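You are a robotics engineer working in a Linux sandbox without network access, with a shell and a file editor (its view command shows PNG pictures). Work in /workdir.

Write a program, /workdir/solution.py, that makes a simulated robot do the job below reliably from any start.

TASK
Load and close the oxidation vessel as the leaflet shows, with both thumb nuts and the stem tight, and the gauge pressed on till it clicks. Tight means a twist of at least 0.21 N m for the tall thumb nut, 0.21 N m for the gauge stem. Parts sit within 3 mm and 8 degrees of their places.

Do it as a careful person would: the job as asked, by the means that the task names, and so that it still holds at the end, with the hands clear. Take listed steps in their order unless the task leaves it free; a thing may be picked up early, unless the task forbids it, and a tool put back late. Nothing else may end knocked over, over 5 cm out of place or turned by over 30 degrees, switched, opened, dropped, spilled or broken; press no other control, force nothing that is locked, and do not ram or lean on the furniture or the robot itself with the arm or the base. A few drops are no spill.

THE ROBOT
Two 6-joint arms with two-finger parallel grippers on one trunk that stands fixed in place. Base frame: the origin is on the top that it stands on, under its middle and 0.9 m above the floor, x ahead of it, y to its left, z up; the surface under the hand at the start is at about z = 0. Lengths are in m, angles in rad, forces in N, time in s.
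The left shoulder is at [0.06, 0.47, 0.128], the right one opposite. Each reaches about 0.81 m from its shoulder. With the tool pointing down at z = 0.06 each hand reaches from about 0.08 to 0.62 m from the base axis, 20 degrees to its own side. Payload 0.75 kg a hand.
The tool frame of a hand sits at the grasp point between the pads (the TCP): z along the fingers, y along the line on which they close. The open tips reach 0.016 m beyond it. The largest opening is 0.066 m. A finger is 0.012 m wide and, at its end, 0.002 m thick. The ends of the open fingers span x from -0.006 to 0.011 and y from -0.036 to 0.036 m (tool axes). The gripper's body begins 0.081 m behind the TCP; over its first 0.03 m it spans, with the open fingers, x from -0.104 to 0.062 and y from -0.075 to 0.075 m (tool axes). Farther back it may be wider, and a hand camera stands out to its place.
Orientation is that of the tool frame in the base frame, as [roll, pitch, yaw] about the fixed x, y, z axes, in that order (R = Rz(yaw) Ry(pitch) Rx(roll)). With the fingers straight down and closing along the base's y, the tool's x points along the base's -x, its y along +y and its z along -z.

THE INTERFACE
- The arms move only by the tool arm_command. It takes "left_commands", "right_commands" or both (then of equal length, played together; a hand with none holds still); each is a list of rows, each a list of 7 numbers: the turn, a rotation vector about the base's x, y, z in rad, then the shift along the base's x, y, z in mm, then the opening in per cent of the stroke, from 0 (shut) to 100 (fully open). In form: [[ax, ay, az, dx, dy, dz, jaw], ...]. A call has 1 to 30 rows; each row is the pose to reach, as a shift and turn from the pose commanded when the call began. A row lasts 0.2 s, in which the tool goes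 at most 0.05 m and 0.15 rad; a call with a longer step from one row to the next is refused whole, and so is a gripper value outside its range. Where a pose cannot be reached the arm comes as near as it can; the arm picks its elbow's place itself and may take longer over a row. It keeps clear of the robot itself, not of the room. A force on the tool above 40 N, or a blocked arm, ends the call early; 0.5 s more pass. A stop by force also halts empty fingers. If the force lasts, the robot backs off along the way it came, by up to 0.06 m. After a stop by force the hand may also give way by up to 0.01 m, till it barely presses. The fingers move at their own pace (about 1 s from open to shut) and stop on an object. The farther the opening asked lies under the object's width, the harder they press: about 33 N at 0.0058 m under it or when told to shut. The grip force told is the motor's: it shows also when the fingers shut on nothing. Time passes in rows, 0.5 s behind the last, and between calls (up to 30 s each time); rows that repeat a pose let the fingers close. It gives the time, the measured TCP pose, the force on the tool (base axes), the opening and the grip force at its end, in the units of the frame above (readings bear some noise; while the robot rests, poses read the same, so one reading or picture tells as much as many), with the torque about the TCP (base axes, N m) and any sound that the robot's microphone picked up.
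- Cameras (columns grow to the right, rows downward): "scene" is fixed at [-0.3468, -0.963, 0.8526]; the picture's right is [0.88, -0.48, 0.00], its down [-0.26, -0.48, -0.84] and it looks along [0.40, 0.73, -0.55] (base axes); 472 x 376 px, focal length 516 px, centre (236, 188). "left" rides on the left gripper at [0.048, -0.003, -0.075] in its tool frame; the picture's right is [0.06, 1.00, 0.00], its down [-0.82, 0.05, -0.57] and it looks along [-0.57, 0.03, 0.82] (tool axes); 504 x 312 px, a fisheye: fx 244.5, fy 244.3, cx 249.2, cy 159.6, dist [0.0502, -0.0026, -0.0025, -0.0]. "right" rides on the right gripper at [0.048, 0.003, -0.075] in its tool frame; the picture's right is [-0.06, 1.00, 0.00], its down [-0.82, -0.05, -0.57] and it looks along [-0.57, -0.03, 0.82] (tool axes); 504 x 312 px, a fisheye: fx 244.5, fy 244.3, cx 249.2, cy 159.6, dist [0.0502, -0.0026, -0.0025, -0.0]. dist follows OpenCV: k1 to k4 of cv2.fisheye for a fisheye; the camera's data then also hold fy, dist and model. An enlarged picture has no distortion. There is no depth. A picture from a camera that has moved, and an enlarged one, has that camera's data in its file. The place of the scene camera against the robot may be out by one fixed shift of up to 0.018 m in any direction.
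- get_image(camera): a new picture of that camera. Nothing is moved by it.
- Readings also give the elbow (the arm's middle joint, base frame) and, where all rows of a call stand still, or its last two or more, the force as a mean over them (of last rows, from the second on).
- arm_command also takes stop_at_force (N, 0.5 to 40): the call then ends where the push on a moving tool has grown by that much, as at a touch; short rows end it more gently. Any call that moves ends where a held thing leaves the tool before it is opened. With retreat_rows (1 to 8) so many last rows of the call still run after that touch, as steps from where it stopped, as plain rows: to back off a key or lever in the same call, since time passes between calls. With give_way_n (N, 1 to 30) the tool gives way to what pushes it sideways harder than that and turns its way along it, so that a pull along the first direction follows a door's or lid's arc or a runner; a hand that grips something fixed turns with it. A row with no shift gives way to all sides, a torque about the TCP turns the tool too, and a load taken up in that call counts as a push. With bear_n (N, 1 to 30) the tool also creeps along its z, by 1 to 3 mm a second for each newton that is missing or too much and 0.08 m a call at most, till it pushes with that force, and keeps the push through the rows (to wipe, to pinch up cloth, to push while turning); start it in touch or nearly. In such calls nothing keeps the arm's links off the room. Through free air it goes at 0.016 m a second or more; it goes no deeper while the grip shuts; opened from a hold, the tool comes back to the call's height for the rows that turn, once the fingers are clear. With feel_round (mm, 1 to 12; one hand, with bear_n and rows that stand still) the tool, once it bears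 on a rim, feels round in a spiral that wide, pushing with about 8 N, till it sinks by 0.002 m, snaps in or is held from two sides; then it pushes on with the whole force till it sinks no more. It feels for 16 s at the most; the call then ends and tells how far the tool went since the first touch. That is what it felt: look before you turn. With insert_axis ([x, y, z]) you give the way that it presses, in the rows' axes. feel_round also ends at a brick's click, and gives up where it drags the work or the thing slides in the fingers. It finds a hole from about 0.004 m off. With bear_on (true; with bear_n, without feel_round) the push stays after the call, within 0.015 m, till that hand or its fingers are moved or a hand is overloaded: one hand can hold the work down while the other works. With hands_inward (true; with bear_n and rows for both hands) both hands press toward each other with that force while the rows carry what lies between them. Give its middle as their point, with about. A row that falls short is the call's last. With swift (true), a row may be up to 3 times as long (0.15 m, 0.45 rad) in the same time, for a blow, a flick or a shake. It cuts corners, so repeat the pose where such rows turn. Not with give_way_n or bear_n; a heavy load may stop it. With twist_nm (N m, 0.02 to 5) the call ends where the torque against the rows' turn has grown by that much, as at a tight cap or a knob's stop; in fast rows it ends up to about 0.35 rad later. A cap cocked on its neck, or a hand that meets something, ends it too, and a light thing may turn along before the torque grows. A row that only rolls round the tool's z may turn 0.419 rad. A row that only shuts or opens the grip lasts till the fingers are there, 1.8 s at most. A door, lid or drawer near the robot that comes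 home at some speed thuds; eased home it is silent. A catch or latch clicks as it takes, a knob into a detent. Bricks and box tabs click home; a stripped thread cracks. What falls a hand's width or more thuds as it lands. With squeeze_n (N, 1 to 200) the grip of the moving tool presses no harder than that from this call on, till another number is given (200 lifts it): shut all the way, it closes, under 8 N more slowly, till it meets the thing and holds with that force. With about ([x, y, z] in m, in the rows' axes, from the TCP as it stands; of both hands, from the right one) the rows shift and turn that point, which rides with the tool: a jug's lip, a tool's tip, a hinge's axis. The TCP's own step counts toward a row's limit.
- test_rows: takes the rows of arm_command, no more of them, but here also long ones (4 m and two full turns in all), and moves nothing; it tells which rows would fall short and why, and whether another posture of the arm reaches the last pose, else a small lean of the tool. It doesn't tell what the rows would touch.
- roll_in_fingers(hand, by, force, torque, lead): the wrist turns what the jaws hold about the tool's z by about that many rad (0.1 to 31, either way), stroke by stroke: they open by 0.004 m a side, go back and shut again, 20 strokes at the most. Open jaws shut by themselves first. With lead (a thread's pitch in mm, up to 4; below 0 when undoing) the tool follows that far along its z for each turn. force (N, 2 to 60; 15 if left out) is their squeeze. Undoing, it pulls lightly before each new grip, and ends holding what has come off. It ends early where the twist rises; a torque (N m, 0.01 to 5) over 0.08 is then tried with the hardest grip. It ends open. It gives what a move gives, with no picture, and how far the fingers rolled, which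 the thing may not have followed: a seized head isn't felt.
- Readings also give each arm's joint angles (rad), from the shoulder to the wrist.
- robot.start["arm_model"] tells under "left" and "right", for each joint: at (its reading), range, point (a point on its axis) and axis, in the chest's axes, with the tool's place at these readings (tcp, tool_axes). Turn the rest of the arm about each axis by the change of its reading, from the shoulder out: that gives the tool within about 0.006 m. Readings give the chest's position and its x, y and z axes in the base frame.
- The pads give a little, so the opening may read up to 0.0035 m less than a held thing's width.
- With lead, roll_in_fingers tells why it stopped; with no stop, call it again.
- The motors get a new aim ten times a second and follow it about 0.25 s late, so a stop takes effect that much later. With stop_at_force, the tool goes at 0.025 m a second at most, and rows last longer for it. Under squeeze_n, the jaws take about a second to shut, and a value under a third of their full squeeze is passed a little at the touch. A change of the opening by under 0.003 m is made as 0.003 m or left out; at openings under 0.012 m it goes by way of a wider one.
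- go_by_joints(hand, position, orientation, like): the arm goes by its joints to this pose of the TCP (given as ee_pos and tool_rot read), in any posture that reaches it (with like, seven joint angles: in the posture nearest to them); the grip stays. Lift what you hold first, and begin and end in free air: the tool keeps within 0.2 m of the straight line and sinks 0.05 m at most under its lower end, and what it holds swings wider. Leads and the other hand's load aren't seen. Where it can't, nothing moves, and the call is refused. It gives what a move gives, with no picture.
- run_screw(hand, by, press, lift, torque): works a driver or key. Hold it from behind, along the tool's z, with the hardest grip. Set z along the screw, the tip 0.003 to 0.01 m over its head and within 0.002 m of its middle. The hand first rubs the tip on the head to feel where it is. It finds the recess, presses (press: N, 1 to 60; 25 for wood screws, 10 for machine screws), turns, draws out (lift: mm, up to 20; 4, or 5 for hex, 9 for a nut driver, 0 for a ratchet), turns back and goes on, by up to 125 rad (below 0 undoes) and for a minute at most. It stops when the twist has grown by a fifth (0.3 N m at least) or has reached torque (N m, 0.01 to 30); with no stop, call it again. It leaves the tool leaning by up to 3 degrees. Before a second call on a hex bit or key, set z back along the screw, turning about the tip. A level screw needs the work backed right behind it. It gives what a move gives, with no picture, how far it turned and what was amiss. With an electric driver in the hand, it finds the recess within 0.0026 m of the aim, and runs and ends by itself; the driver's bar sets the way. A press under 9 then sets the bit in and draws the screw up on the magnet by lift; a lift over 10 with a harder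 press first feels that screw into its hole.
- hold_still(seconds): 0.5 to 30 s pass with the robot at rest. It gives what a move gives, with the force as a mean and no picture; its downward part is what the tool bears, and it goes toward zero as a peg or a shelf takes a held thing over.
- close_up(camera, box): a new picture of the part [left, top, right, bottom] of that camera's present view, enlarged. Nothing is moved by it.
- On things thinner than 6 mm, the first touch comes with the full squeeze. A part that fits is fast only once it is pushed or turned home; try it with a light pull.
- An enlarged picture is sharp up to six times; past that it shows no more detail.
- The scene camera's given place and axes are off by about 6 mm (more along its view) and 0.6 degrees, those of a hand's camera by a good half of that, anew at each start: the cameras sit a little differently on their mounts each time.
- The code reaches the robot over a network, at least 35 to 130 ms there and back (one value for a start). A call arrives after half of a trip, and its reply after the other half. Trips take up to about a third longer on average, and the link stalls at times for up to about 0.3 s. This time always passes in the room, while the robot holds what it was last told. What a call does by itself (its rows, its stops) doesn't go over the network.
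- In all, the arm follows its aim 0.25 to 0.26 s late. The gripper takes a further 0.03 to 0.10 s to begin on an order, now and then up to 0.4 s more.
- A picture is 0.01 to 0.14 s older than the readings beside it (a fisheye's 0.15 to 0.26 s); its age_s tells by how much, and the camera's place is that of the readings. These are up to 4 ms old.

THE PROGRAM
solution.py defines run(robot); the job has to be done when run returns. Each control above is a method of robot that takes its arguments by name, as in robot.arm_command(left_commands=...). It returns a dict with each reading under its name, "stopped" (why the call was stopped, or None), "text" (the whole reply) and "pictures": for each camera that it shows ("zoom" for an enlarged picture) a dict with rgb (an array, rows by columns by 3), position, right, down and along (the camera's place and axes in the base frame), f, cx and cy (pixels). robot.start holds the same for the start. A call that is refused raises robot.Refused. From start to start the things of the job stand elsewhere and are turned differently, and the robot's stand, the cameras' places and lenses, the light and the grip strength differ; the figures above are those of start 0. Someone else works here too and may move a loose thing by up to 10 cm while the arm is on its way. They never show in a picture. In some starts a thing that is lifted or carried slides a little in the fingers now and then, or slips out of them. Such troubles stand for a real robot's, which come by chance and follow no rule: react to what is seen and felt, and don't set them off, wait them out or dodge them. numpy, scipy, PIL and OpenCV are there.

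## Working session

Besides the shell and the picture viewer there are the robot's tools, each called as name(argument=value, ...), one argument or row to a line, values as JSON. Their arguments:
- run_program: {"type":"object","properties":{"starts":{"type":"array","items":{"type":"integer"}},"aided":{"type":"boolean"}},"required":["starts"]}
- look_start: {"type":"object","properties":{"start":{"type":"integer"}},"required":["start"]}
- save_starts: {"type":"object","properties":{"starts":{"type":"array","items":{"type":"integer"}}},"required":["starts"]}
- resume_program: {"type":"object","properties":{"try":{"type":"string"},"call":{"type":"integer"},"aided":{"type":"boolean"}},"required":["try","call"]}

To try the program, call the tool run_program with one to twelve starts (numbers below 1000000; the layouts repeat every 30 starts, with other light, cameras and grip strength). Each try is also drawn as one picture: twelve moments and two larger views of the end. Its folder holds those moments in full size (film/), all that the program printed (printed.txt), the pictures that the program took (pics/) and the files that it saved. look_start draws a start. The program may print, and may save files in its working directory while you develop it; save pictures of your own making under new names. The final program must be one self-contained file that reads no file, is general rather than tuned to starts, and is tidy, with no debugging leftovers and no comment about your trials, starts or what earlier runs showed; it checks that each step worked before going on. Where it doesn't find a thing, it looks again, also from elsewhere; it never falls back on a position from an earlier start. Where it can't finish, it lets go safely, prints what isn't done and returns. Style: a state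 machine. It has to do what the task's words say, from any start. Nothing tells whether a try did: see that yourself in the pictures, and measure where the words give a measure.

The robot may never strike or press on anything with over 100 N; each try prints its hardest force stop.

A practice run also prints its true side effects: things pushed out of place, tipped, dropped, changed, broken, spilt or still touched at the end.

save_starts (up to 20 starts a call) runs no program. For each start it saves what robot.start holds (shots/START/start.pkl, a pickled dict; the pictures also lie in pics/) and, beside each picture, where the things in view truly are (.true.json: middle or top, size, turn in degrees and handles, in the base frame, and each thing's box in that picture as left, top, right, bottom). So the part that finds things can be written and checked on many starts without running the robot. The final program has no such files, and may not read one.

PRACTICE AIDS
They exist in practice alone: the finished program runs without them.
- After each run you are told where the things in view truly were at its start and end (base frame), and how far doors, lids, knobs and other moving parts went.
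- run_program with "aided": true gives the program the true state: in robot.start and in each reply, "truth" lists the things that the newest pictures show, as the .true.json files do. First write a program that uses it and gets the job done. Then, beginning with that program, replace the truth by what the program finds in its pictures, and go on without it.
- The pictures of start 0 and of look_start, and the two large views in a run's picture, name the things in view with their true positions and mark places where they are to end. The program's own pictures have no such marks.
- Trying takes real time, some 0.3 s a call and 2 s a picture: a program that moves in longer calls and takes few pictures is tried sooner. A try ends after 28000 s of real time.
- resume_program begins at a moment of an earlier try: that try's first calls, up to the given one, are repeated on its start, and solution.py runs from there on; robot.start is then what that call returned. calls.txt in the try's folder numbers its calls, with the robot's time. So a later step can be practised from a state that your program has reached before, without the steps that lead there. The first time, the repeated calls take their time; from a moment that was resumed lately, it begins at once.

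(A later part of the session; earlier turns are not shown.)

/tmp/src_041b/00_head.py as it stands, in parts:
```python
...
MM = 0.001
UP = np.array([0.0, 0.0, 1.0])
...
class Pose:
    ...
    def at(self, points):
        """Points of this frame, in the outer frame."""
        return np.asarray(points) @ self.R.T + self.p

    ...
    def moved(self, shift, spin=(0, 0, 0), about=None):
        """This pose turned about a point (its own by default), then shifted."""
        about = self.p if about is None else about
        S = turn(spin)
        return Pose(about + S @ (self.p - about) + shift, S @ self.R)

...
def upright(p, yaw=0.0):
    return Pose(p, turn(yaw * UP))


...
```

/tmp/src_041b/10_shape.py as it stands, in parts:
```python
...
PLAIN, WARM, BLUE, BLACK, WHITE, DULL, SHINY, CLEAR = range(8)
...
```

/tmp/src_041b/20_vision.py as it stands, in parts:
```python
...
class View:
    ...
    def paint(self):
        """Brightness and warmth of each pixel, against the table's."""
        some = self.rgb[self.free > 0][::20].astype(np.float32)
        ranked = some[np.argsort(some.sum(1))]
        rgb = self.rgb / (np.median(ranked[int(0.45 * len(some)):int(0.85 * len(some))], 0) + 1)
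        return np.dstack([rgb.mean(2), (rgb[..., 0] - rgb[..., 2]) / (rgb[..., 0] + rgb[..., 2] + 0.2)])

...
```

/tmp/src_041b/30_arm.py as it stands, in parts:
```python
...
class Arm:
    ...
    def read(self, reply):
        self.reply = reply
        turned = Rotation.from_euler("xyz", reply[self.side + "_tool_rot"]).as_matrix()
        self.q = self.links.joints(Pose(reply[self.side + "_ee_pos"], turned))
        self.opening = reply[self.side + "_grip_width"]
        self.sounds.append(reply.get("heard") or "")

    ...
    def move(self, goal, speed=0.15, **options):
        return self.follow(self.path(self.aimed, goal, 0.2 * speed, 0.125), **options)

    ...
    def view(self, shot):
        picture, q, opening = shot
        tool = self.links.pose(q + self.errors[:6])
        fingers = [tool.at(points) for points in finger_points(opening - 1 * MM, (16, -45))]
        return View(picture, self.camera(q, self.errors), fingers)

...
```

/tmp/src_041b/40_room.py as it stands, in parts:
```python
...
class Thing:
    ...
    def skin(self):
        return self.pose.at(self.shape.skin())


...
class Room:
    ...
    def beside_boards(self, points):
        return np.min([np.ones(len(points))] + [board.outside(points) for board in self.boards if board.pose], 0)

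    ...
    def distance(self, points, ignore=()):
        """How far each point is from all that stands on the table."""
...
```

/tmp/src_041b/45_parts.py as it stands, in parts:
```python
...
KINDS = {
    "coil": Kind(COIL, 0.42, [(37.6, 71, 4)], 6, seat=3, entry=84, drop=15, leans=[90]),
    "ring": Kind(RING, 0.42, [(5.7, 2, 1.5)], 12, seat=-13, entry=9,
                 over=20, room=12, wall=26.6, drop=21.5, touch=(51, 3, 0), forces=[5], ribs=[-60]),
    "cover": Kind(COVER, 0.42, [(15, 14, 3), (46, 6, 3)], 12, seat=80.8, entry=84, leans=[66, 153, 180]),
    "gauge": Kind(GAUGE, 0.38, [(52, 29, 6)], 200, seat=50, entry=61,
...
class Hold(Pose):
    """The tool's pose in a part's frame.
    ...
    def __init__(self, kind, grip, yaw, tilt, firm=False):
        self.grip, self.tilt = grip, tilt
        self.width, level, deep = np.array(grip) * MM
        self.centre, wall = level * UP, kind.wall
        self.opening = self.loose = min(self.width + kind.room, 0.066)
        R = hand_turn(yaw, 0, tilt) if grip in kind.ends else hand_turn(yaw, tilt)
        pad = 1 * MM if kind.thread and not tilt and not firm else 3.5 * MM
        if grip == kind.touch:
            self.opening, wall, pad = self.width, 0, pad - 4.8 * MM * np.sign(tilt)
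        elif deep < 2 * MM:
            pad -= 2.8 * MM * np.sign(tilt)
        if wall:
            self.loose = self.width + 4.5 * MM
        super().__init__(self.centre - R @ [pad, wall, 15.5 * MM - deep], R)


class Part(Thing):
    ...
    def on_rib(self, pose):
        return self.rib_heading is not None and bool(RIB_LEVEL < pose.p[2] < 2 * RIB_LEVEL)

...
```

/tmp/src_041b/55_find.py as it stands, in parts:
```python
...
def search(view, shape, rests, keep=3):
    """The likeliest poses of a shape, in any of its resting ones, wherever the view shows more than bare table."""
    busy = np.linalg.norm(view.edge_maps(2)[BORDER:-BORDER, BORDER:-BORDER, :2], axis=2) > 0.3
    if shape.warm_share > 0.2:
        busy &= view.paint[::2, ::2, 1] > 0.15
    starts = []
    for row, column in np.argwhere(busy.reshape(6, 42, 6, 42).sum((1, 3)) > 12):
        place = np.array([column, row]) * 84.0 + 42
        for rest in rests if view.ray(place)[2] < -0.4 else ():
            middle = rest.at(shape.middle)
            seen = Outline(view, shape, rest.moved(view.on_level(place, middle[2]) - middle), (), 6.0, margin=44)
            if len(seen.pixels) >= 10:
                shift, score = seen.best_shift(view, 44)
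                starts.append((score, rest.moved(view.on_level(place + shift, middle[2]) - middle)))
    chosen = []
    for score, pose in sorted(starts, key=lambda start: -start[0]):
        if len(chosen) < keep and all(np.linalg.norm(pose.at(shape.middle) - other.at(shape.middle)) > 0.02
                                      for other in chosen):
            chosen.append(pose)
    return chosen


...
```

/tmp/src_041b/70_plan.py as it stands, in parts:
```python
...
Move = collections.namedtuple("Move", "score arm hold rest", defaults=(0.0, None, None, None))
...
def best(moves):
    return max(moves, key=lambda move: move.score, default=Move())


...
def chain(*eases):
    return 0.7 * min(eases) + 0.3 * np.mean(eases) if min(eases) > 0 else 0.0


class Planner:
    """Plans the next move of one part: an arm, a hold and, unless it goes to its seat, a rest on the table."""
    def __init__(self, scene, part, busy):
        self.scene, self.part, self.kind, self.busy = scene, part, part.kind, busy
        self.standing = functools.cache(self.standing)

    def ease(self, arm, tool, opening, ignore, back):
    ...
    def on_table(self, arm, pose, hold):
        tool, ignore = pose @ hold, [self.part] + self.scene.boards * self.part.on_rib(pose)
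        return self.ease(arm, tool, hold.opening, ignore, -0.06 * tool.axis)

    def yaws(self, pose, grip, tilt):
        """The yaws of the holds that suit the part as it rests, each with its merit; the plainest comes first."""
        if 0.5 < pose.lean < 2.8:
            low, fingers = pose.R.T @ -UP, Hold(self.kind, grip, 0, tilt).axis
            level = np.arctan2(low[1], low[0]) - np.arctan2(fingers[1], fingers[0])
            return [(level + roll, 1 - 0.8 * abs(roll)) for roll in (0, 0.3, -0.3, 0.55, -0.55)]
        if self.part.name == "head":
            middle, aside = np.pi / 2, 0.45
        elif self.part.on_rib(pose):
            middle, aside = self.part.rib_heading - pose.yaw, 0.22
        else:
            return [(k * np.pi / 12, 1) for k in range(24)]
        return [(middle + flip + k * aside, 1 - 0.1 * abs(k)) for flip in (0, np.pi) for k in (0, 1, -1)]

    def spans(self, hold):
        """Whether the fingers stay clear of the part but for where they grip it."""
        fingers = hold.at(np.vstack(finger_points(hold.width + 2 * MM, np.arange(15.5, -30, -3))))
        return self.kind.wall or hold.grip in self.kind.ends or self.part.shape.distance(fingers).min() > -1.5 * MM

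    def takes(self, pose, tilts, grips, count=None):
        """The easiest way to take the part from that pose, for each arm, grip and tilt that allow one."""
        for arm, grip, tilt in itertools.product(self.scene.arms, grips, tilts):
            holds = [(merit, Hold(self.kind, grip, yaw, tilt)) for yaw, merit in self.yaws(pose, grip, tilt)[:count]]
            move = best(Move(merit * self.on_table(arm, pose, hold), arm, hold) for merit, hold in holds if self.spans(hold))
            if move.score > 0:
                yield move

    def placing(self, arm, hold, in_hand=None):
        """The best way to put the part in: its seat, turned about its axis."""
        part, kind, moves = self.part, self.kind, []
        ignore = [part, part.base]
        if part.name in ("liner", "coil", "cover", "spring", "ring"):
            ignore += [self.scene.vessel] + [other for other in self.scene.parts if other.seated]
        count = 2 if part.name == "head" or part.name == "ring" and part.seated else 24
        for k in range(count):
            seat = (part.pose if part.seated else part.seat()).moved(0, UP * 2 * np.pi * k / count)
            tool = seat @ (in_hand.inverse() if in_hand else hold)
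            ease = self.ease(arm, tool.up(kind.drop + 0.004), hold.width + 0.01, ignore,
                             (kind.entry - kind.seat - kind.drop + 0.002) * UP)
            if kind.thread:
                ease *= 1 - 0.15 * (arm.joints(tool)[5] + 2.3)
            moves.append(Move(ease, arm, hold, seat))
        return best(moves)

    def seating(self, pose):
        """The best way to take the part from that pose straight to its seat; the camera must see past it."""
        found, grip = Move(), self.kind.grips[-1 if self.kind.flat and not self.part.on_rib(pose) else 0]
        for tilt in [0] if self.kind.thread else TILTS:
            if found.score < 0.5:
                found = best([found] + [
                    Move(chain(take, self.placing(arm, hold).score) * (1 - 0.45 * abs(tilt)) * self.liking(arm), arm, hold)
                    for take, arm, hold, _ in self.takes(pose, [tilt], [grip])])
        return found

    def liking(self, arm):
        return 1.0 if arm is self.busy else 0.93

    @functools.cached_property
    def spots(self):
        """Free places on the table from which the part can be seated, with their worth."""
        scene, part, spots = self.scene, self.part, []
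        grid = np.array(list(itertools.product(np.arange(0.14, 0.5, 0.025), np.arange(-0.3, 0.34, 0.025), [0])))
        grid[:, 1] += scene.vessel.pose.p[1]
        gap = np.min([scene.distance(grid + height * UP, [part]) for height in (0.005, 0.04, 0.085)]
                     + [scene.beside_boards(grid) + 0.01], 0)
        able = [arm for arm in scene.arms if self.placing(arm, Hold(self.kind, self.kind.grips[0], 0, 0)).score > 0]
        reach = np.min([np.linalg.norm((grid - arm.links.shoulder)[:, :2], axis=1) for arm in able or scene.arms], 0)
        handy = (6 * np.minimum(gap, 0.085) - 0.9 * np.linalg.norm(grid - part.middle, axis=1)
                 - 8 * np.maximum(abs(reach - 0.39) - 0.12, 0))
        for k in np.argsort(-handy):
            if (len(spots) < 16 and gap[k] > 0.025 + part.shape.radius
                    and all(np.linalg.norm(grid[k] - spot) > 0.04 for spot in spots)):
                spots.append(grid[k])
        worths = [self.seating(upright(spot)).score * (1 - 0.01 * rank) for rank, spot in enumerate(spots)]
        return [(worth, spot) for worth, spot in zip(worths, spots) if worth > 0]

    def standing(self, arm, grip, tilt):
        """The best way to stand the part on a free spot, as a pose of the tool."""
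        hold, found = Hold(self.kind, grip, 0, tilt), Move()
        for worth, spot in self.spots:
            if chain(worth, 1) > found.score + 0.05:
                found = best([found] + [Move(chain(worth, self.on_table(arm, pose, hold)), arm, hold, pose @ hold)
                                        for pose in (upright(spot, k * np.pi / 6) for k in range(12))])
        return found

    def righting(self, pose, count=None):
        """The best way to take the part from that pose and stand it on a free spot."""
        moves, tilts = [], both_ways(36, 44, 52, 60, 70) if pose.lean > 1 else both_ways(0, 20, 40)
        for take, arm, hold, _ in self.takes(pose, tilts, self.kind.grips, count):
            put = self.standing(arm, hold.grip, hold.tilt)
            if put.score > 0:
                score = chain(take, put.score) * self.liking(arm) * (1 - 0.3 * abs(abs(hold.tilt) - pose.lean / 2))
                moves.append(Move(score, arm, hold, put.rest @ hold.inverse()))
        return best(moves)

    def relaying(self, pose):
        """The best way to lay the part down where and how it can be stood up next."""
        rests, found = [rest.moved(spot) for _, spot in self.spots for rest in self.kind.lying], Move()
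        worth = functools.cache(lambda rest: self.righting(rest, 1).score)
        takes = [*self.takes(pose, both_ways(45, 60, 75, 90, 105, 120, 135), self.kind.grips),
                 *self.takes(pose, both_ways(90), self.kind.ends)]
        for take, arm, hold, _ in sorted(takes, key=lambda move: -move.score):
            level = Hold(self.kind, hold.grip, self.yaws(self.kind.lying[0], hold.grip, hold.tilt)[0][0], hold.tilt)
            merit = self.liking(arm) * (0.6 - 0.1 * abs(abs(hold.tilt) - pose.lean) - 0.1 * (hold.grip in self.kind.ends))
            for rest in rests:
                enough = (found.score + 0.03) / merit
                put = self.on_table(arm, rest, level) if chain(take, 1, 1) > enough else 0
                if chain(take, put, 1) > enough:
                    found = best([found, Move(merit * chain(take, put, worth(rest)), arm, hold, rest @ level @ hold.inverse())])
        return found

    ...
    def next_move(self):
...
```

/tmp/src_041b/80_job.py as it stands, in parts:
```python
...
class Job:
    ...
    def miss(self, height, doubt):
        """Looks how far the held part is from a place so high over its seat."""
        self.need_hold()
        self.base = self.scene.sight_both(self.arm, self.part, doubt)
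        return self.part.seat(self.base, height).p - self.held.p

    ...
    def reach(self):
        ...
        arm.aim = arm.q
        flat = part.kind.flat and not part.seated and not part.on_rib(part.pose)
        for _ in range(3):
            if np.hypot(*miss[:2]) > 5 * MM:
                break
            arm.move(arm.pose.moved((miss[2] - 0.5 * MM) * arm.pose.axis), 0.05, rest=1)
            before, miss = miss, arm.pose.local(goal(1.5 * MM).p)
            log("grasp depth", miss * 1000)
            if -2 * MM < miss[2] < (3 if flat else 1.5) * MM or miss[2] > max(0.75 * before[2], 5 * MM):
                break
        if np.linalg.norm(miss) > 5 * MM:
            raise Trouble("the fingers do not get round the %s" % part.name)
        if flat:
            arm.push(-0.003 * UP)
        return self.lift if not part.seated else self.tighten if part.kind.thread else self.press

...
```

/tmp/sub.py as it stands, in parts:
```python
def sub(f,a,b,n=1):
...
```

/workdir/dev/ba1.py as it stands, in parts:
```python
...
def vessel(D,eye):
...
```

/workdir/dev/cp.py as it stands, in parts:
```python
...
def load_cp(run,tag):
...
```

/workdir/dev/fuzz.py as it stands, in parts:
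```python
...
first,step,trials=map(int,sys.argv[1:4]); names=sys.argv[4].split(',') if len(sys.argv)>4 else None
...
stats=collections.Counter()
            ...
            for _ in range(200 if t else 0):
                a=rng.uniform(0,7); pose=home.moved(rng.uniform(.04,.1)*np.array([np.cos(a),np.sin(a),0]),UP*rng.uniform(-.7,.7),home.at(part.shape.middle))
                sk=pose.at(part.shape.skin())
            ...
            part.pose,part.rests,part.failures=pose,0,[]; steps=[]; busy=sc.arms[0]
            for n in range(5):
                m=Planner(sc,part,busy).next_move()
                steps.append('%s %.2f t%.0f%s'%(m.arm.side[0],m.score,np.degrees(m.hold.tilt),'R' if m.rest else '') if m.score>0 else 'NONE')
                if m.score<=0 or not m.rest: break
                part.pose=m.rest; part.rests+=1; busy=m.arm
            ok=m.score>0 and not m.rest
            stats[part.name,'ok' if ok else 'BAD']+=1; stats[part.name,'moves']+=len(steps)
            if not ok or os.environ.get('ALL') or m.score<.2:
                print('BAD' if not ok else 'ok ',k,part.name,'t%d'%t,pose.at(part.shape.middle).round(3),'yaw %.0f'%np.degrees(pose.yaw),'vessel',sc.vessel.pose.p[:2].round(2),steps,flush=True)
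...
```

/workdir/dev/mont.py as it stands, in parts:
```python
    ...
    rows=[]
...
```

View /workdir/view/m.png

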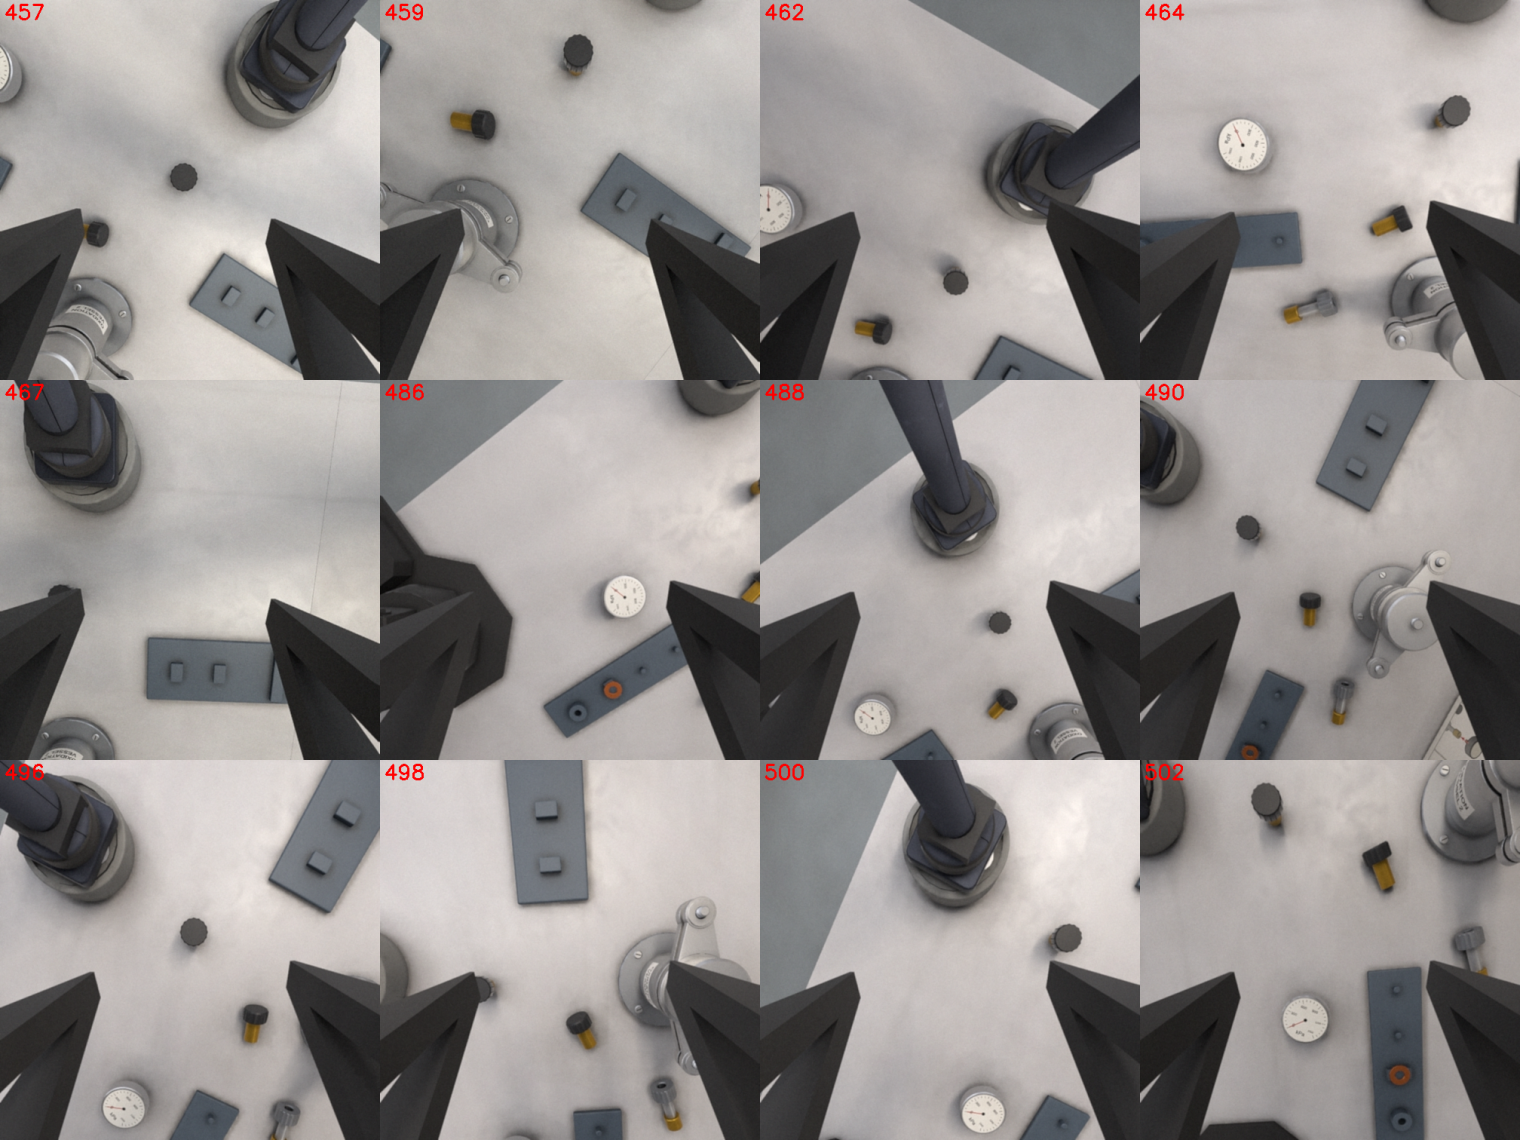

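```bash
cd /workdir && cat src/20_vision.py; sed -n 1,58p src/10_shape.py
```

```text
# ------------------------------------------------------------------ vision

BORDER = 56


class View:
    """An undistorted picture, the camera's pose, and where the fingers hide it."""

    def __init__(self, picture, camera, fingers=()):
        self.rgb, self.camera, self.f = picture["rgb"], camera, picture["f"]
        self.centre = np.array([picture["cx"], picture["cy"]]) - 0.5
        rgb = cv2.GaussianBlur(self.rgb.astype(np.float32), (0, 0), 0.8)
        tone = np.sqrt(rgb * 255 + 400)
        warmth = 200 * (rgb[..., 0] - rgb[..., 2]) / (rgb[..., 0] + rgb[..., 2] + 40)
        self.layers = np.dstack([tone, warmth])
        self.free = np.zeros(rgb.shape[:2], np.uint8)
        self.free[7:-7, 7:-7] = 1
        self.slopes = {}
        for corners in fingers:
            self.hide(corners)

    def hide(self, corners):
        """Leaves out of account what the solid with these corners covers."""
        hull = cv2.convexHull(np.round(self.pixel(corners)).astype(np.int32))
        cv2.fillConvexPoly(self.free, hull, 0)
        cv2.polylines(self.free, [hull], True, 0, 7)
        self.slopes = {}

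    def paint(self):
        """Brightness and warmth of each pixel, against the table's."""
        some = self.rgb[self.free > 0][::20].astype(np.float32)
        ranked = some[np.argsort(some.sum(1))]
        rgb = self.rgb / (np.median(ranked[int(0.45 * len(some)):int(0.85 * len(some))], 0) + 1)
        return np.dstack([rgb.mean(2), (rgb[..., 0] - rgb[..., 2]) / (rgb[..., 0] + rgb[..., 2] + 0.2)])

    def pixel(self, points):
        v = self.camera.local(points)
        return self.centre + self.f * v[..., :2] / np.maximum(v[..., 2:], 0.005)

    def ray(self, pixels):
        a = (np.asarray(pixels, float) - self.centre) / self.f
        return unit(np.concatenate([a, np.ones(a.shape[:-1] + (1,))], -1) @ self.camera.R.T)

    def on_level(self, pixels, height):
        ray = self.ray(pixels)
        return self.camera.p + ray * (height - self.camera.p[2]) / ray[..., 2:]

    def sees(self, pixels):
        i = np.clip(np.round(pixels), 0, np.array(self.free.shape[::-1]) - 1).astype(int)
        return self.free[i[..., 1], i[..., 0]] > 0

    def sample(self, pixels):
        grid = np.asarray(pixels, np.float32)
        return cv2.remap(self.layers, grid[..., 0], grid[..., 1], cv2.INTER_LINEAR,
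                         borderMode=cv2.BORDER_REPLICATE)

    def edge_maps(self, shrink):
        if shrink not in self.slopes:
            small = cv2.resize(self.layers, None, fx=1 / shrink, fy=1 / shrink, interpolation=cv2.INTER_AREA)
            free = cv2.resize(self.free, small.shape[1::-1], interpolation=cv2.INTER_NEAREST)
            maps = cv2.GaussianBlur(edge_maps(small) * free[..., None], (0, 0), 1.0)
            self.slopes[shrink] = cv2.copyMakeBorder(maps, *[BORDER] * 4, cv2.BORDER_CONSTANT)
        return self.slopes[shrink]


def edge_maps(layers):
    """Six maps: edge direction (as a double angle), rise of warmth, rise of brightness."""
    gx, gy = (cv2.Sobel(layers, cv2.CV_32F, *order) / 8 for order in ((1, 0), (0, 1)))
    xx, xy, yy = ((a[..., :3] * b[..., :3]).mean(2) for a, b in ((gx, gx), (gx, gy), (gy, gy)))
    plain = 1 / (xx + yy + 3.0 ** 2)
    warm = 1 / np.sqrt(gx[..., 3] ** 2 + gy[..., 3] ** 2 + 8.0 ** 2)
    lx, ly = gx[..., :3].mean(2), gy[..., :3].mean(2)
    light = 1 / np.sqrt(lx ** 2 + ly ** 2 + 10.0 ** 2)
    return np.dstack([(xx - yy) * plain, 2 * xy * plain, gx[..., 3] * warm, gy[..., 3] * warm,
                      lx * light, ly * light])


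class Outline:
    """The edges that a shape should show in a view, with the colour step across each."""

    def __init__(self, view, shape, pose, others=(), spacing=4.0, margin=0):
        eye = view.camera.p
        grain = np.linalg.norm(pose.at(shape.middle) - eye) / view.f
        local, along = shape.edges(pose.local(eye), spacing * grain)
        points = pose.at(local)
        pixels = view.pixel(points)
        along = unit(view.pixel(pose.at(local + 1e-4 * along)) - pixels)
        normal = np.c_[along[:, 1], -along[:, 0]]
        keep = (abs(pixels - 252) < 252 + margin).all(1) if margin else view.sees(pixels)
        local, points, pixels, normal = local[keep], points[keep], pixels[keep], normal[keep]
        rays = view.ray(np.vstack([pixels + 0.8 * normal, pixels - 0.8 * normal]))
        depth, colour = shape.cast(pose.local(eye), rays @ pose.R)
        for other, place in others:
            nearer, its = other.cast(place.local(eye), rays @ place.R)
            depth, colour = np.minimum(depth, nearer), np.where(nearer < depth, its, colour)
        depth, colour = depth.reshape(2, -1), colour.reshape(2, -1)
        keep = depth.max(0) > np.linalg.norm(points - eye, axis=1) - 0.4 * MM - 1.5 * grain
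        self.local, self.pixels, self.normal = local[keep], pixels[keep], normal[keep]
        self.warm = np.sign(WARMTH[colour[0]] - WARMTH[colour[1]])[keep]
        self.light = (DARKNESS[colour[1]] - DARKNESS[colour[0]])[keep] * (self.warm == 0)
        self.weight = np.where((self.warm != 0) | (self.light != 0), 2.0, 1.0)

    def weights(self):
        """What each point wants to see in the six edge maps."""
        nx, ny = self.normal.T
        return np.c_[nx * nx - ny * ny, 2 * nx * ny, 2 * self.warm[:, None] * self.normal,
                     1.5 * self.light[:, None] * self.normal].astype(np.float32)

    def best_shift(self, view, reach):
        """The shift in the picture, of up to reach pixels, that lays most points on edges."""
        shrink = 2 if reach < 70 else 3
        w = int(reach / shrink) + 1
        maps = view.edge_maps(shrink)
        skip = 1 + len(self.pixels) // 160
        total = np.zeros((2 * w + 1, 2 * w + 1), np.float32)
        corners = np.floor((self.pixels[::skip] + 0.5) / shrink).astype(int) + BORDER - w
        for (x, y), wants in zip(corners, self.weights()[::skip]):
            total += maps[y:y + 2 * w + 1, x:x + 2 * w + 1] @ wants
        y, x = np.unravel_index(total.argmax(), total.shape)
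        return (np.array([x, y]) - w) * shrink, total.max() / self.weight[::skip].sum()


def nearest_edges(view, pixels, normal, warm, light, reach):
    """For each point, how far along its normal the likeliest edge lies, and how clear it is."""
    steps = np.arange(-reach - 1, reach + 1.01, 0.5)
    line = pixels[:, None] + normal[:, None] * steps[:, None]
    aside = 1.3 * np.c_[-normal[:, 1], normal[:, 0]][:, None]
    values = sum(view.sample(line + k * aside) for k in (-1, 0, 1)) / 3
    rise, steps = values[:, 2:] - values[:, :-2], steps[1:-1]
    plain = np.linalg.norm(rise[..., :3], axis=2) / np.sqrt(3)
    signed = np.maximum(0.7 * warm[:, None] * rise[..., 3] + 0.6 * light[:, None] * rise[..., :3].mean(2), 0)
    strength = np.where(((warm != 0) | (light != 0))[:, None], signed + 0.1 * plain, plain)
    peak = np.zeros_like(strength)
    inner = strength[:, 1:-1]
    peak[:, 1:-1] = inner * ((inner >= strength[:, :-2]) & (inner > strength[:, 2:]))
    best = (peak / (peak + 8) * np.exp(-0.5 * (steps / (0.6 * reach)) ** 2)).argmax(1).clip(1, len(steps) - 2)
    rows = np.arange(len(pixels))
    a, b, c = (strength[rows, best + k] for k in (-1, 0, 1))
    offset = steps[best] + 0.5 * np.clip(0.5 * (a - c) / (a - 2 * b + c - 1e-9), -1, 1)
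    return offset, np.clip((peak[rows, best] - 1.2) / 4, 0, 1)


class Fit:
    """A shape's pose in a view. quality is the share of its edges that were found."""

    def __init__(self, pose, quality=0.0, count=0, cost=0.0):
        self.pose, self.quality, self.count, self.cost = pose, quality, count, cost


def refine(view, shape, pose, guess, stiffness, others, reaches):
    """Moves a pose onto the nearest edges; stiffness ties it to the guess."""
    pivot = guess.at(shape.middle)
    for reach in reaches:
        seen = Outline(view, shape, pose, others)
        if len(seen.pixels) < 12:
            return Fit(guess)
        offset, clear = nearest_edges(view, seen.pixels, seen.normal, seen.warm, seen.light, reach)
        target = seen.pixels + seen.normal * offset[:, None]
        for _ in range(3):
            points, middle = pose.at(seen.local), pose.at(shape.middle)
            v = view.camera.local(points)
            miss = ((view.pixel(points) - target) * seen.normal).sum(1)
            pull = np.c_[seen.normal, -(seen.normal * v[:, :2]).sum(1) / v[:, 2]] * (view.f / v[:, 2:])
            pull = pull @ view.camera.R.T
            J = np.c_[pull, np.cross(points - middle, pull)]
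            w = 0.15 * clear * seen.weight / (1 + (miss / max(0.5, reach / 4)) ** 2)
            off = np.r_[middle - pivot, turn_vector(pose.R @ guess.R.T)]
            step = -np.linalg.solve(J.T @ (J * w[:, None]) + stiffness, J.T @ (w * miss) + stiffness @ off)
            pose = pose.moved(step[:3], step[3:], middle)
    found = clear * np.exp(-0.5 * (miss / (0.6 + view.f / 3000)) ** 2)
    return Fit(pose, found @ seen.weight / seen.weight.sum(), len(found), off @ stiffness @ off)


def spread(shift, spin, axes=np.eye(3)):
    """Stiffness of a guess that is good to so many metres and radians along the given axes."""
    out = np.zeros((6, 6))
    out[:3, :3] = axes @ np.diag(np.broadcast_to(shift, 3) ** -2.0) @ axes.T
    out[3:, 3:] = axes @ np.diag(np.broadcast_to(spin, 3) ** -2.0) @ axes.T
    return out


def slide(view, shape, pose, stiffness, others):
    """Slides a pose across the view to where its outline lies best on edges; gives a score and that pose."""
    middle, eye = pose.at(shape.middle), view.camera.p
    seen = Outline(view, shape, pose, others, 6.0)
    if len(seen.pixels) < 10:
        return 0.0, pose
    across = np.eye(3) - np.outer(unit(middle - eye), unit(middle - eye))
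    doubt = np.sqrt(np.linalg.eigvalsh(across @ np.linalg.inv(stiffness)[:3, :3] @ across)[-1])
    shift, score = seen.best_shift(view, np.clip(2.5 * doubt * view.f / np.linalg.norm(middle - eye), 4, 150))
    ray = view.ray(view.pixel(middle) + shift)
    length = (ray @ stiffness[:3, :3] @ (middle - eye)) / (ray @ stiffness[:3, :3] @ ray)
    return score, pose.moved(eye + ray * length - middle)


def fit(view, shape, guesses, stiffness, others=(), tries=4):
    """The pose near one of the guesses at which the shape best matches the view."""
    if len(guesses) > 7:
        guesses = sorted(guesses, key=lambda guess: -slide(view, shape, guess, stiffness, others)[0])[:5]
    starts = []
    for guess in guesses:
        sight = guess.at(shape.middle) - view.camera.p
        distance, way = np.linalg.norm(sight), unit(sight)
        deep = 1 / np.sqrt(way @ stiffness[:3, :3] @ way)
        notch = 2.5 * distance ** 2 / (view.f * shape.size)
        notches = min(4, int(2.2 * deep / notch))
        starts += [(*slide(view, shape, guess.moved(way * k * max(notch, 0.5 * deep)), stiffness, others), guess)
                   for k in range(-notches, notches + 1)]
    starts.sort(key=lambda start: -start[0])
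    fits = [refine(view, shape, pose, guess, stiffness, others, (6, 4, 3, 2, 2)) for _, pose, guess in starts[:tries]]
    return max(fits, key=lambda found: found.quality - 0.002 * found.cost)


def fit_anyhow(view, shape, guess, stiffness, wilder, looser, others):
    """Fits a shape where it is expected, unless one of the wilder guesses suits the view clearly better."""
    found = fit(view, shape, [guess], stiffness, others)
    other = fit(view, shape, wilder, looser, others, tries=8) if found.quality < 0.64 else found
    better = other.quality > 1.25 * found.quality and other.quality * other.count > found.quality * found.count
    return other if better else found


def likeness(view, shape, pose, others=()):
    """How well the picture's colours suit the shape's, from 0 to 1."""
    outline = view.pixel(pose.at(shape.skin()))
    pixels = np.stack(np.meshgrid(*np.linspace(outline.min(0), outline.max(0), 36).T), -1).reshape(-1, 2)
    pixels = pixels[view.sees(pixels)]
    rays, eye = view.ray(pixels), view.camera.p
    depth, colour = shape.cast(pose.local(eye), rays @ pose.R)
    for other, place in others:
        depth[other.cast(place.local(eye), rays @ place.R)[0] < depth] = np.inf
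    seen, colour = view.paint[tuple(pixels[depth < np.inf].round().astype(int).T[::-1])], colour[depth < np.inf]
    suits = 1.0
    for one in np.flatnonzero(np.bincount(colour) > max(6, 0.06 * len(colour))):
        middle = np.median(seen[colour == one], 0)
        off = (middle - np.clip(middle, *LOOKS[one])) / [0.1, 0.04]
        suits /= 1 + off @ off
    return suits
# ------------------------------------------------------------------ shapes

PLAIN, WARM, BLUE, BLACK, WHITE, DULL, SHINY, CLEAR = range(8)
WARMTH = np.array([0, 1, -1, 0, 0, 0, 0])
DARKNESS = np.array([0, 0, 0, 1, 0, 0, 0])
# For each colour, against the table's: the least brightness and warmth, and the most.
LOOKS = np.array([[[0.45, -0.07], [3, 0.07]], [[0, 0.15], [3, 1]], [[0.2, -1], [0.88, -0.02]],
                  [[0, -0.07], [0.38, 0.07]], [[0.9, -0.02], [3, 0.05]], [[0.42, -0.04], [0.74, 0.04]],
                  [[0.72, -0.07], [3, 0.05]]])


def body(colour, *profile, at=(0, 0), edges=True):
    """A solid of revolution: its outline as radius, height, radius, height, ..."""
    return colour, np.reshape(profile, (-1, 2)) * MM, np.array(at) * MM, edges


class Shape:
    """A part made of solids of revolution whose axes run along its z."""

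    def __init__(self, *bodies):
        self.bodies = bodies
        faces, rims, sides, drums = [], [], [], []
        for colour, outline, (x, y), edges in bodies:
            for (r0, z0), (r1, z1) in zip(outline, outline[1:]):
                faces.append((x, y, r0, z0, r1, z1 + 1e-6 * (z0 == z1), colour))
                if r0 == r1 and z1 > z0:
                    drums.append((x, y, r0, z0, z1 + 1.5 * MM * (z1 - z0 > 4 * MM)))
                    if edges and z1 - z0 > 3 * MM:
                        sides.append((x, y, r0, z0, z1))
            rims += [(x, y, r, z) for r, z in outline if edges and r > 0]
        self.faces = np.array([face for face in faces if face[-1] != CLEAR])
        self.drums = np.array(drums)
        self.rims = np.array(sorted(set(rims))).reshape(-1, 4)
        self.sides = np.array(sides).reshape(-1, 5)
        x, y, r0, z0, r1, z1, colour = np.array(faces).T
        self.warm_share = np.average(colour == WARM, weights=(r0 + r1) * np.hypot(r1 - r0, z1 - z0))
        self.height = max(z0.max(), z1.max())
        self.radius = (np.hypot(x, y) + np.maximum(r0, r1)).max()
        self.middle = np.array([0, 0, self.height / 2])
        self.size = np.hypot(self.radius, self.height / 2)

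    def plus(self, other, pose):
        """This part with another one fixed to it, upright at the given pose."""
        return Shape(*self.bodies, *[(colour, outline + [0, pose.p[2]], pose.at([*at, 0])[:2], edges)
                                     for colour, outline, at, edges in other.bodies])

    def distance(self, points):
        """How far each point lies outside the part."""
        x, y, r, z0, z1 = self.drums.T
        px, py, pz = points.T[:, :, None]
        out, over = np.hypot(px - x, py - y) - r, np.maximum(z0 - pz, pz - z1)
        return (np.hypot(np.maximum(out, 0), np.maximum(over, 0)) + np.minimum(np.maximum(out, over), 0)).min(1)

    def skin(self):
        """A few points all over the part."""
        a = np.linspace(0, 2 * np.pi, 10, endpoint=False)
        return np.vstack([np.c_[x + r * np.cos(a), y + r * np.sin(a), np.full(10, z)]
                          for x, y, r, z0, z1 in self.drums for z in (z0, z1)])
```

```bash
cd /workdir && cat dev/t_find.py; cat /tmp/fz0.txt /tmp/fz1.txt | cut -c1-300; ps aux | grep "fuzz.py" | head -2; cat /tmp/sub.py; cat dev/lib.py
```

```text
exec(open('/workdir/dev/sv.py').read())
for k in range(int(sys.argv[1]),30,int(sys.argv[2])):
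    sc=load_scene(k); t0=time.time(); L=[]
    def log(*a): L.append(a)
    sc.leaflet=find_leaflet([a.view(s) for a,s in sc.shots],sc.vessel.pose); sc.locate(sc.parts,sc.shots)
    bad=[]
    for p in sc.parts:
        if p.pose is None: bad.append(p.name+' MISSING'); continue
        t=min(sc.truth[NAMES[p.name]],key=lambda t:np.linalg.norm(t['centre']-p.middle)); d=(p.middle-t['centre'])*1000
        if np.linalg.norm(d)>13 or abs(np.degrees(p.pose.lean)-t['tilt'])>14 or p.name=='head' and abs(wrap(p.pose.yaw-np.radians(t['yaw']),np.pi))>.1: bad.append('%s %s %d/%d'%(p.name,d.round(),np.degrees(p.pose.lean),t['tilt']))
        if len(p.kind.ribs) and (p.rib_heading is None or abs(wrap(p.rib_heading-np.pi/2-np.radians(t['yaw'])))>.1): bad.append('%s rib %s'%(p.name,p.rib_heading))
    print(k,round(time.time()-t0),bad)
    pickle.dump(([(p.pose and (p.pose.p,p.pose.R),p.rib_heading) for p in sc.parts],[b.pose and (b.pose.p,b.pose.R) for b in sc.boards],(sc.leaflet.p,sc.leaflet.R),L),open('/workdir/cal/found%d.pkl'%k,'wb'))
def sub(f,a,b,n=1):
    f='/workdir/src/'+f if '/' not in f else f
    s=open(f).read(); assert a in s,(f,a); open(f,'w').write(s.replace(a,b,n))
import pickle,glob,sys,os,json,time
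for _f in sorted(glob.glob('/workdir/src/*.py')): exec(compile(open(_f).read(),_f,'exec'))
sys.path.insert(0,'/workdir/dev')
from mont import mont
np.set_printoptions(precision=4,suppress=True,linewidth=200)
def rpy(v): return Rotation.from_euler('xyz',v).as_matrix()
def rawcam(p): return Pose(p['position'],Rotation.from_matrix(np.array([p['right'],p['down'],p['along']]).T).as_matrix())
def overlay(v,items,sc=1,gamma=1.0,crop=False):
    im=(255*(v.rgb[:,:,::-1]/255.)**gamma).astype(np.uint8)
    im=cv2.resize(im,None,fx=sc,fy=sc,interpolation=cv2.INTER_CUBIC); U=[]
    for k,it in enumerate(items):
        o=Outline(v,*it,spacing=4/sc**.5); U.append(o.pixels)
        for p,w,l in zip(o.pixels,o.warm,o.light):
            x,y=np.round((p+.5)*sc-.5).astype(int)
            cv2.rectangle(im,(x,y),(x,y),(255,0,255) if w else (255,255,0) if l else [(0,230,0),(0,0,255)][k%2],-1)
    if crop and len(np.vstack(U)):
        U=np.vstack(U)*sc; a=np.maximum(U.min(0)-20,0).astype(int); b=(U.max(0)+20).astype(int); im=im[a[1]:b[1],a[0]:b[0]]
    return im
def load_survey(d):
    X=pickle.load(open(d+'/survey.pkl','rb')); S,M,shots=X[:3]
    class R: start=S
    arms={s:Arm(R,s) for s in('left','right')}
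    for s,a in arms.items(): a.find_camera([sh for t,sh in shots if t==s])
    if len(X)>3:
        for s,a in arms.items(): a.errors=X[3][s]
    return S,arms,shots,X[4:]
```

```bash
pkill -f fuzz.py; cd /workdir && export OMP_NUM_THREADS=1 OPENBLAS_NUM_THREADS=1 && for n in liner coil cover spring ring washer gasket gauge nut stem; do /usr/bin/env bash -c "s=\$(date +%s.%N); python3 dev/fuzz.py 3 30 3 $n; echo $n \$(python3 -c \"import time;print(round(time.time()-\$s,1))\")"; done
```

```text
[(('liner', 'moves'), 3), (('liner', 'ok'), 3)]
liner 1.1
[(('coil', 'moves'), 3), (('coil', 'ok'), 3)]
coil 1.1
[(('cover', 'moves'), 3), (('cover', 'ok'), 3)]
cover 1.1
[(('spring', 'moves'), 3), (('spring', 'ok'), 3)]
spring 1.1
[(('ring', 'moves'), 1), (('ring', 'ok'), 1)]
ring 0.8
[(('washer', 'moves'), 2), (('washer', 'ok'), 2)]
washer 1.5
[(('gasket', 'moves'), 1), (('gasket', 'ok'), 1)]
gasket 0.8
[(('gauge', 'moves'), 3), (('gauge', 'ok'), 3)]
gauge 1.1
[(('nut', 'moves'), 15), (('nut', 'ok'), 6)]
nut 33.0
[(('stem', 'moves'), 6), (('stem', 'ok'), 3)]
stem 14.5
```

```bash
cd /workdir && export OMP_NUM_THREADS=1 OPENBLAS_NUM_THREADS=1 && cat > /tmp/e1.py <<'EOF'
exec(open('/tmp/sub.py').read())
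f='70_plan.py'
sub(f,'''        self.standing = functools.cache(self.standing)
''','''        self.eared = part.name == "head"
        self.standing = functools.cache(self.standing)
''')
sub(f,'''        if self.part.name == "head":
            middle, aside = np.pi / 2, 0.45
        elif self.part.on_rib(pose):
            middle, aside = self.part.rib_heading - pose.yaw, 0.22
        else:
            return [(k * np.pi / 12, 1) for k in range(24)]
        return [(middle + flip + k * aside, 1 - 0.1 * abs(k)) for flip in (0, np.pi) for k in (0, 1, -1)]
''','''        if self.eared:
            middle, aside, steps = np.pi / 2, 0.45, (0, 1, -1, 2, -2, 3, -3)
        elif self.part.on_rib(pose):
            middle, aside, steps = self.part.rib_heading - pose.yaw, 0.22, (0, 1, -1)
        else:
            return [(k * np.pi / 12, 1) for k in range(24)]
        return [(middle + flip + k * aside, 1 - 0.1 * abs(k)) for k in steps for flip in (0, np.pi)]
''')
sub(f,'''        """The easiest way to take the part from that pose, for each arm, grip and tilt that allow one."""
''','''        """The ways to take the part from that pose; of a round part, the easiest for each arm, grip and tilt."""
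''')
sub(f,'''            move = best(Move(merit * self.on_table(arm, pose, hold), arm, hold) for merit, hold in holds if self.spans(hold))
            if move.score > 0:
                yield move
''','''            moves = [Move(merit * self.on_table(arm, pose, hold), arm, hold) for merit, hold in holds if self.spans(hold)]
            yield from (move for move in (moves if self.eared else [best(moves)]) if move.score > 0)
''')
sub(f,'''count = 2 if part.name == "head" or part.name''','''count = 2 if self.eared or part.name''')
sub(f,'''                    for take, arm, hold, _ in self.takes(pose, [tilt], [grip])])''','''                    for take, arm, hold, _ in self.takes(pose, [tilt], [grip], 6 if self.eared else None)])''')
s=open('/workdir/src/'+f).read()
a=s.index('    @functools.cached_property\n    def spots'); b=s.index('    def righting')
s=s[:a]+'''    @functools.cached_property
    def spots(self):
        """Free places on the table, the handiest first. Each failure widens the choice."""
        scene, part, spots = self.scene, self.part, []
        grid = np.array(list(itertools.product(np.arange(0.14, 0.5, 0.025), np.arange(-0.3, 0.34, 0.025), [0])))
        grid[:, 1] += scene.vessel.pose.p[1]
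        gap = self.room_at(grid)
        able = [arm for arm in scene.arms if self.placing(arm, Hold(self.kind, self.kind.grips[0], np.pi / 2, 0)).score > 0]
        reach = np.min([np.linalg.norm((grid - arm.links.shoulder)[:, :2], axis=1) for arm in able or scene.arms], 0)
        handy = (6 * np.minimum(gap, 0.085) - 0.9 * np.linalg.norm(grid - part.middle, axis=1)
                 - 8 * np.maximum(abs(reach - 0.39) - 0.12, 0))
        for k in np.argsort(-handy):
            if (len(spots) < 16 + 8 * len(part.failures) and gap[k] > 0.025 + min(part.shape.radius, 0.035)
                    and all(np.linalg.norm(grid[k] - spot) > 0.04 for spot in spots)):
                spots.append(grid[k])
        return spots

    def room_at(self, places):
        return np.min([self.scene.distance(places + height * UP, [self.part]) for height in (0.005, 0.04, 0.085)]
                      + [self.scene.beside_boards(places) + 0.01], 0)

    @functools.cached_property
    def stands(self):
        """Upright poses on the free spots from which the part can be seated, with their worth."""
        stands = []
        for rank, spot in enumerate(self.spots):
            poses = [upright(spot, k * np.pi / 6) for k in range(12)]
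            worths = [self.room_at(pose.at(self.part.shape.skin()) * [1, 1, 0]).min() > 0.022 and self.seating(pose).score
                      for pose in poses[:6 if self.eared else 1]]
            stands += [(worth * (1 - 0.01 * rank), pose) for worth, pose in zip(itertools.cycle(worths), poses) if worth > 0]
        return stands

    def standing(self, arm, grip, yaw, tilt):
        """The best way to stand the part on a free spot, as a pose of the tool."""
        hold, found = Hold(self.kind, grip, yaw, tilt), Move()
        for worth, pose in self.stands:
            if chain(worth, 1) > found.score + 0.03:
                found = best([found, Move(chain(worth, self.on_table(arm, pose, hold)), arm, hold, pose @ hold)])
        return found

'''+s[b:]
open('/workdir/src/'+f,'w').write(s)
sub(f,'''put = self.standing(arm, hold.grip, hold.tilt)''','''put = self.standing(arm, hold.grip, hold.heading * self.eared, hold.tilt)''')
sub(f,'''rests, found = [rest.moved(spot) for _, spot in self.spots for rest in self.kind.lying], Move()''','''rests, found = [rest.moved(spot) for spot in self.spots for rest in self.kind.lying], Move()''')
sub('45_parts.py','''        self.grip, self.tilt = grip, tilt
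''','''        self.grip, self.heading, self.tilt = grip, yaw, tilt
''')
EOF
python3 /tmp/e1.py; sed -i 's/            if n: pass//' dev/fuzz.py
python3 - <<'EOF'
s=open('/workdir/dev/fuzz.py').read()
s=s.replace("""            for n in range(5):
                m=Planner(sc,part,busy).next_move()""","""            for n in range(7):
                t1=time.time(); m=Planner(sc,part,busy).next_move(); stats[part.name,'maxtime']=max(stats[part.name,'maxtime'],round(time.time()-t1))""")
s=s.replace("""                if m.score<=0 or not m.rest: break
""","""                if m.score<=0 and len(part.failures)<3: part.failures.append((None,None)); continue
                if m.score<=0 or not m.rest: break
""").replace("or m.score<.2:","or m.score<.2 or len(steps)>3 or 'NONE' in steps:")
open('/workdir/dev/fuzz.py','w').write(s)
EOF
(time python3 dev/fuzz.py 0 2 16 head > /tmp/fz0.txt) 2>&1 | grep real & (python3 dev/fuzz.py 1 2 16 head > /tmp/fz1.txt); wait; cat /tmp/fz0.txt /tmp/fz1.txt; python3 - <<'EOF'
exec(open('/workdir/dev/cp.py').read())
job=load_cp('041_start113','0191_plan')
m=Planner(job.scene,job.part,job.arm).next_move(); print(m.score,m.arm.side,np.degrees([m.hold.heading,m.hold.tilt]),m.rest and (m.rest.p,np.degrees(m.rest.yaw)))
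EOF
```

```text
real	0m34.385s
10 liner not found
[(('head', 'maxtime'), 5), (('head', 'moves'), 243), (('head', 'ok'), 240)]
[(('head', 'maxtime'), 6), (('head', 'moves'), 251), (('head', 'ok'), 240)]
0.598912380467074 right [64.2169 20.    ] (array([ 0.24  , -0.0078,  0.    ]), np.float64(150.0))
```

```bash
cd /workdir && export OMP_NUM_THREADS=1 OPENBLAS_NUM_THREADS=1 && cat > /tmp/e2.py <<'EOF'
exec(open('/tmp/sub.py').read())
sub('55_find.py','''        busy &= view.paint[::2, ::2, 1] > 0.15
''','''        brightness, warmth = view.paint[::2, ::2].transpose(2, 0, 1)
        busy &= (warmth > 0.15) | (brightness < 0.38) & (BLACK in shape.faces[:, -1])
''')
sub('80_job.py','''            if -2 * MM < miss[2] < (3 if flat else 1.5) * MM or miss[2] > max(0.75 * before[2], 5 * MM):
''','''            if (-(2 if part.kind.flat else 4.5) * MM < miss[2] < (3 if flat else 1.5) * MM
                    or miss[2] > max(0.75 * before[2], 5 * MM)):
''')
EOF
python3 /tmp/e2.py; python3 - <<'EOF'
exec(open('/workdir/dev/cp.py').read())
print({k:round(v.shape.warm_share,2) for k,v in KINDS.items()})
import json
R='/workdir/runs/041_start110'
f=sorted(glob.glob(R+'/pics/*_zoom.json'))[-1]; print(open(f).read()[:600])
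EOF
sed -i 's/rng.uniform(-.7,.7)/rng.uniform(-3.2,3.2)/' dev/fuzz.py; SEED=1 python3 dev/fuzz.py 0 2 30 head,liner,coil,cover,spring,gauge > /tmp/fz0.txt & SEED=1 python3 dev/fuzz.py 1 2 30 head,liner,coil,cover,spring,gauge > /tmp/fz1.txt; wait; cat /tmp/fz0.txt /tmp/fz1.txt
```

```text
{'coil': np.float64(1.0), 'ring': np.float64(0.0), 'cover': np.float64(0.0), 'gauge': np.float64(0.11), 'head': np.float64(0.0), 'nut': np.float64(0.47), 'stem': np.float64(0.31), 'washer': np.float64(0.0), 'gasket': np.float64(1.0), 'spring': np.float64(0.0), 'liner': np.float64(0.0)}
{"position": [0.307, -0.0866, 0.3012], "right": [-0.8279, 0.5577, 0.0598], "down": [0.3927, 0.5001, 0.7718], "along": [0.4006, 0.6624, -0.6332], "f": 577.9, "cx": 238.5, "cy": 449.5, "age_s": 0.197}
10 liner not found
[(('coil', 'maxtime'), 0), (('coil', 'moves'), 450), (('coil', 'ok'), 450), (('cover', 'maxtime'), 3), (('cover', 'moves'), 450), (('cover', 'ok'), 450), (('gauge', 'maxtime'), 3), (('gauge', 'moves'), 453), (('gauge', 'ok'), 450), (('head', 'maxtime'), 4), (('head', 'moves'), 453), (('head', 'ok'), 450), (('liner', 'maxtime'), 0), (('liner', 'moves'), 420), (('liner', 'ok'), 420), (('spring', 'maxtime'), 2), (('spring', 'moves'), 455), (('spring', 'ok'), 450)]
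[(('coil', 'maxtime'), 0), (('coil', 'moves'), 450), (('coil', 'ok'), 450), (('cover', 'maxtime'), 0), (('cover', 'moves'), 450), (('cover', 'ok'), 450), (('gauge', 'maxtime'), 3), (('gauge', 'moves'), 457), (('gauge', 'ok'), 450), (('head', 'maxtime'), 5), (('head', 'moves'), 459), (('head', 'ok'), 450), (('liner', 'maxtime'), 0), (('liner', 'moves'), 450), (('liner', 'ok'), 450), (('spring', 'maxtime'), 3), (('spring', 'moves'), 459), (('spring', 'ok'), 450)]
```

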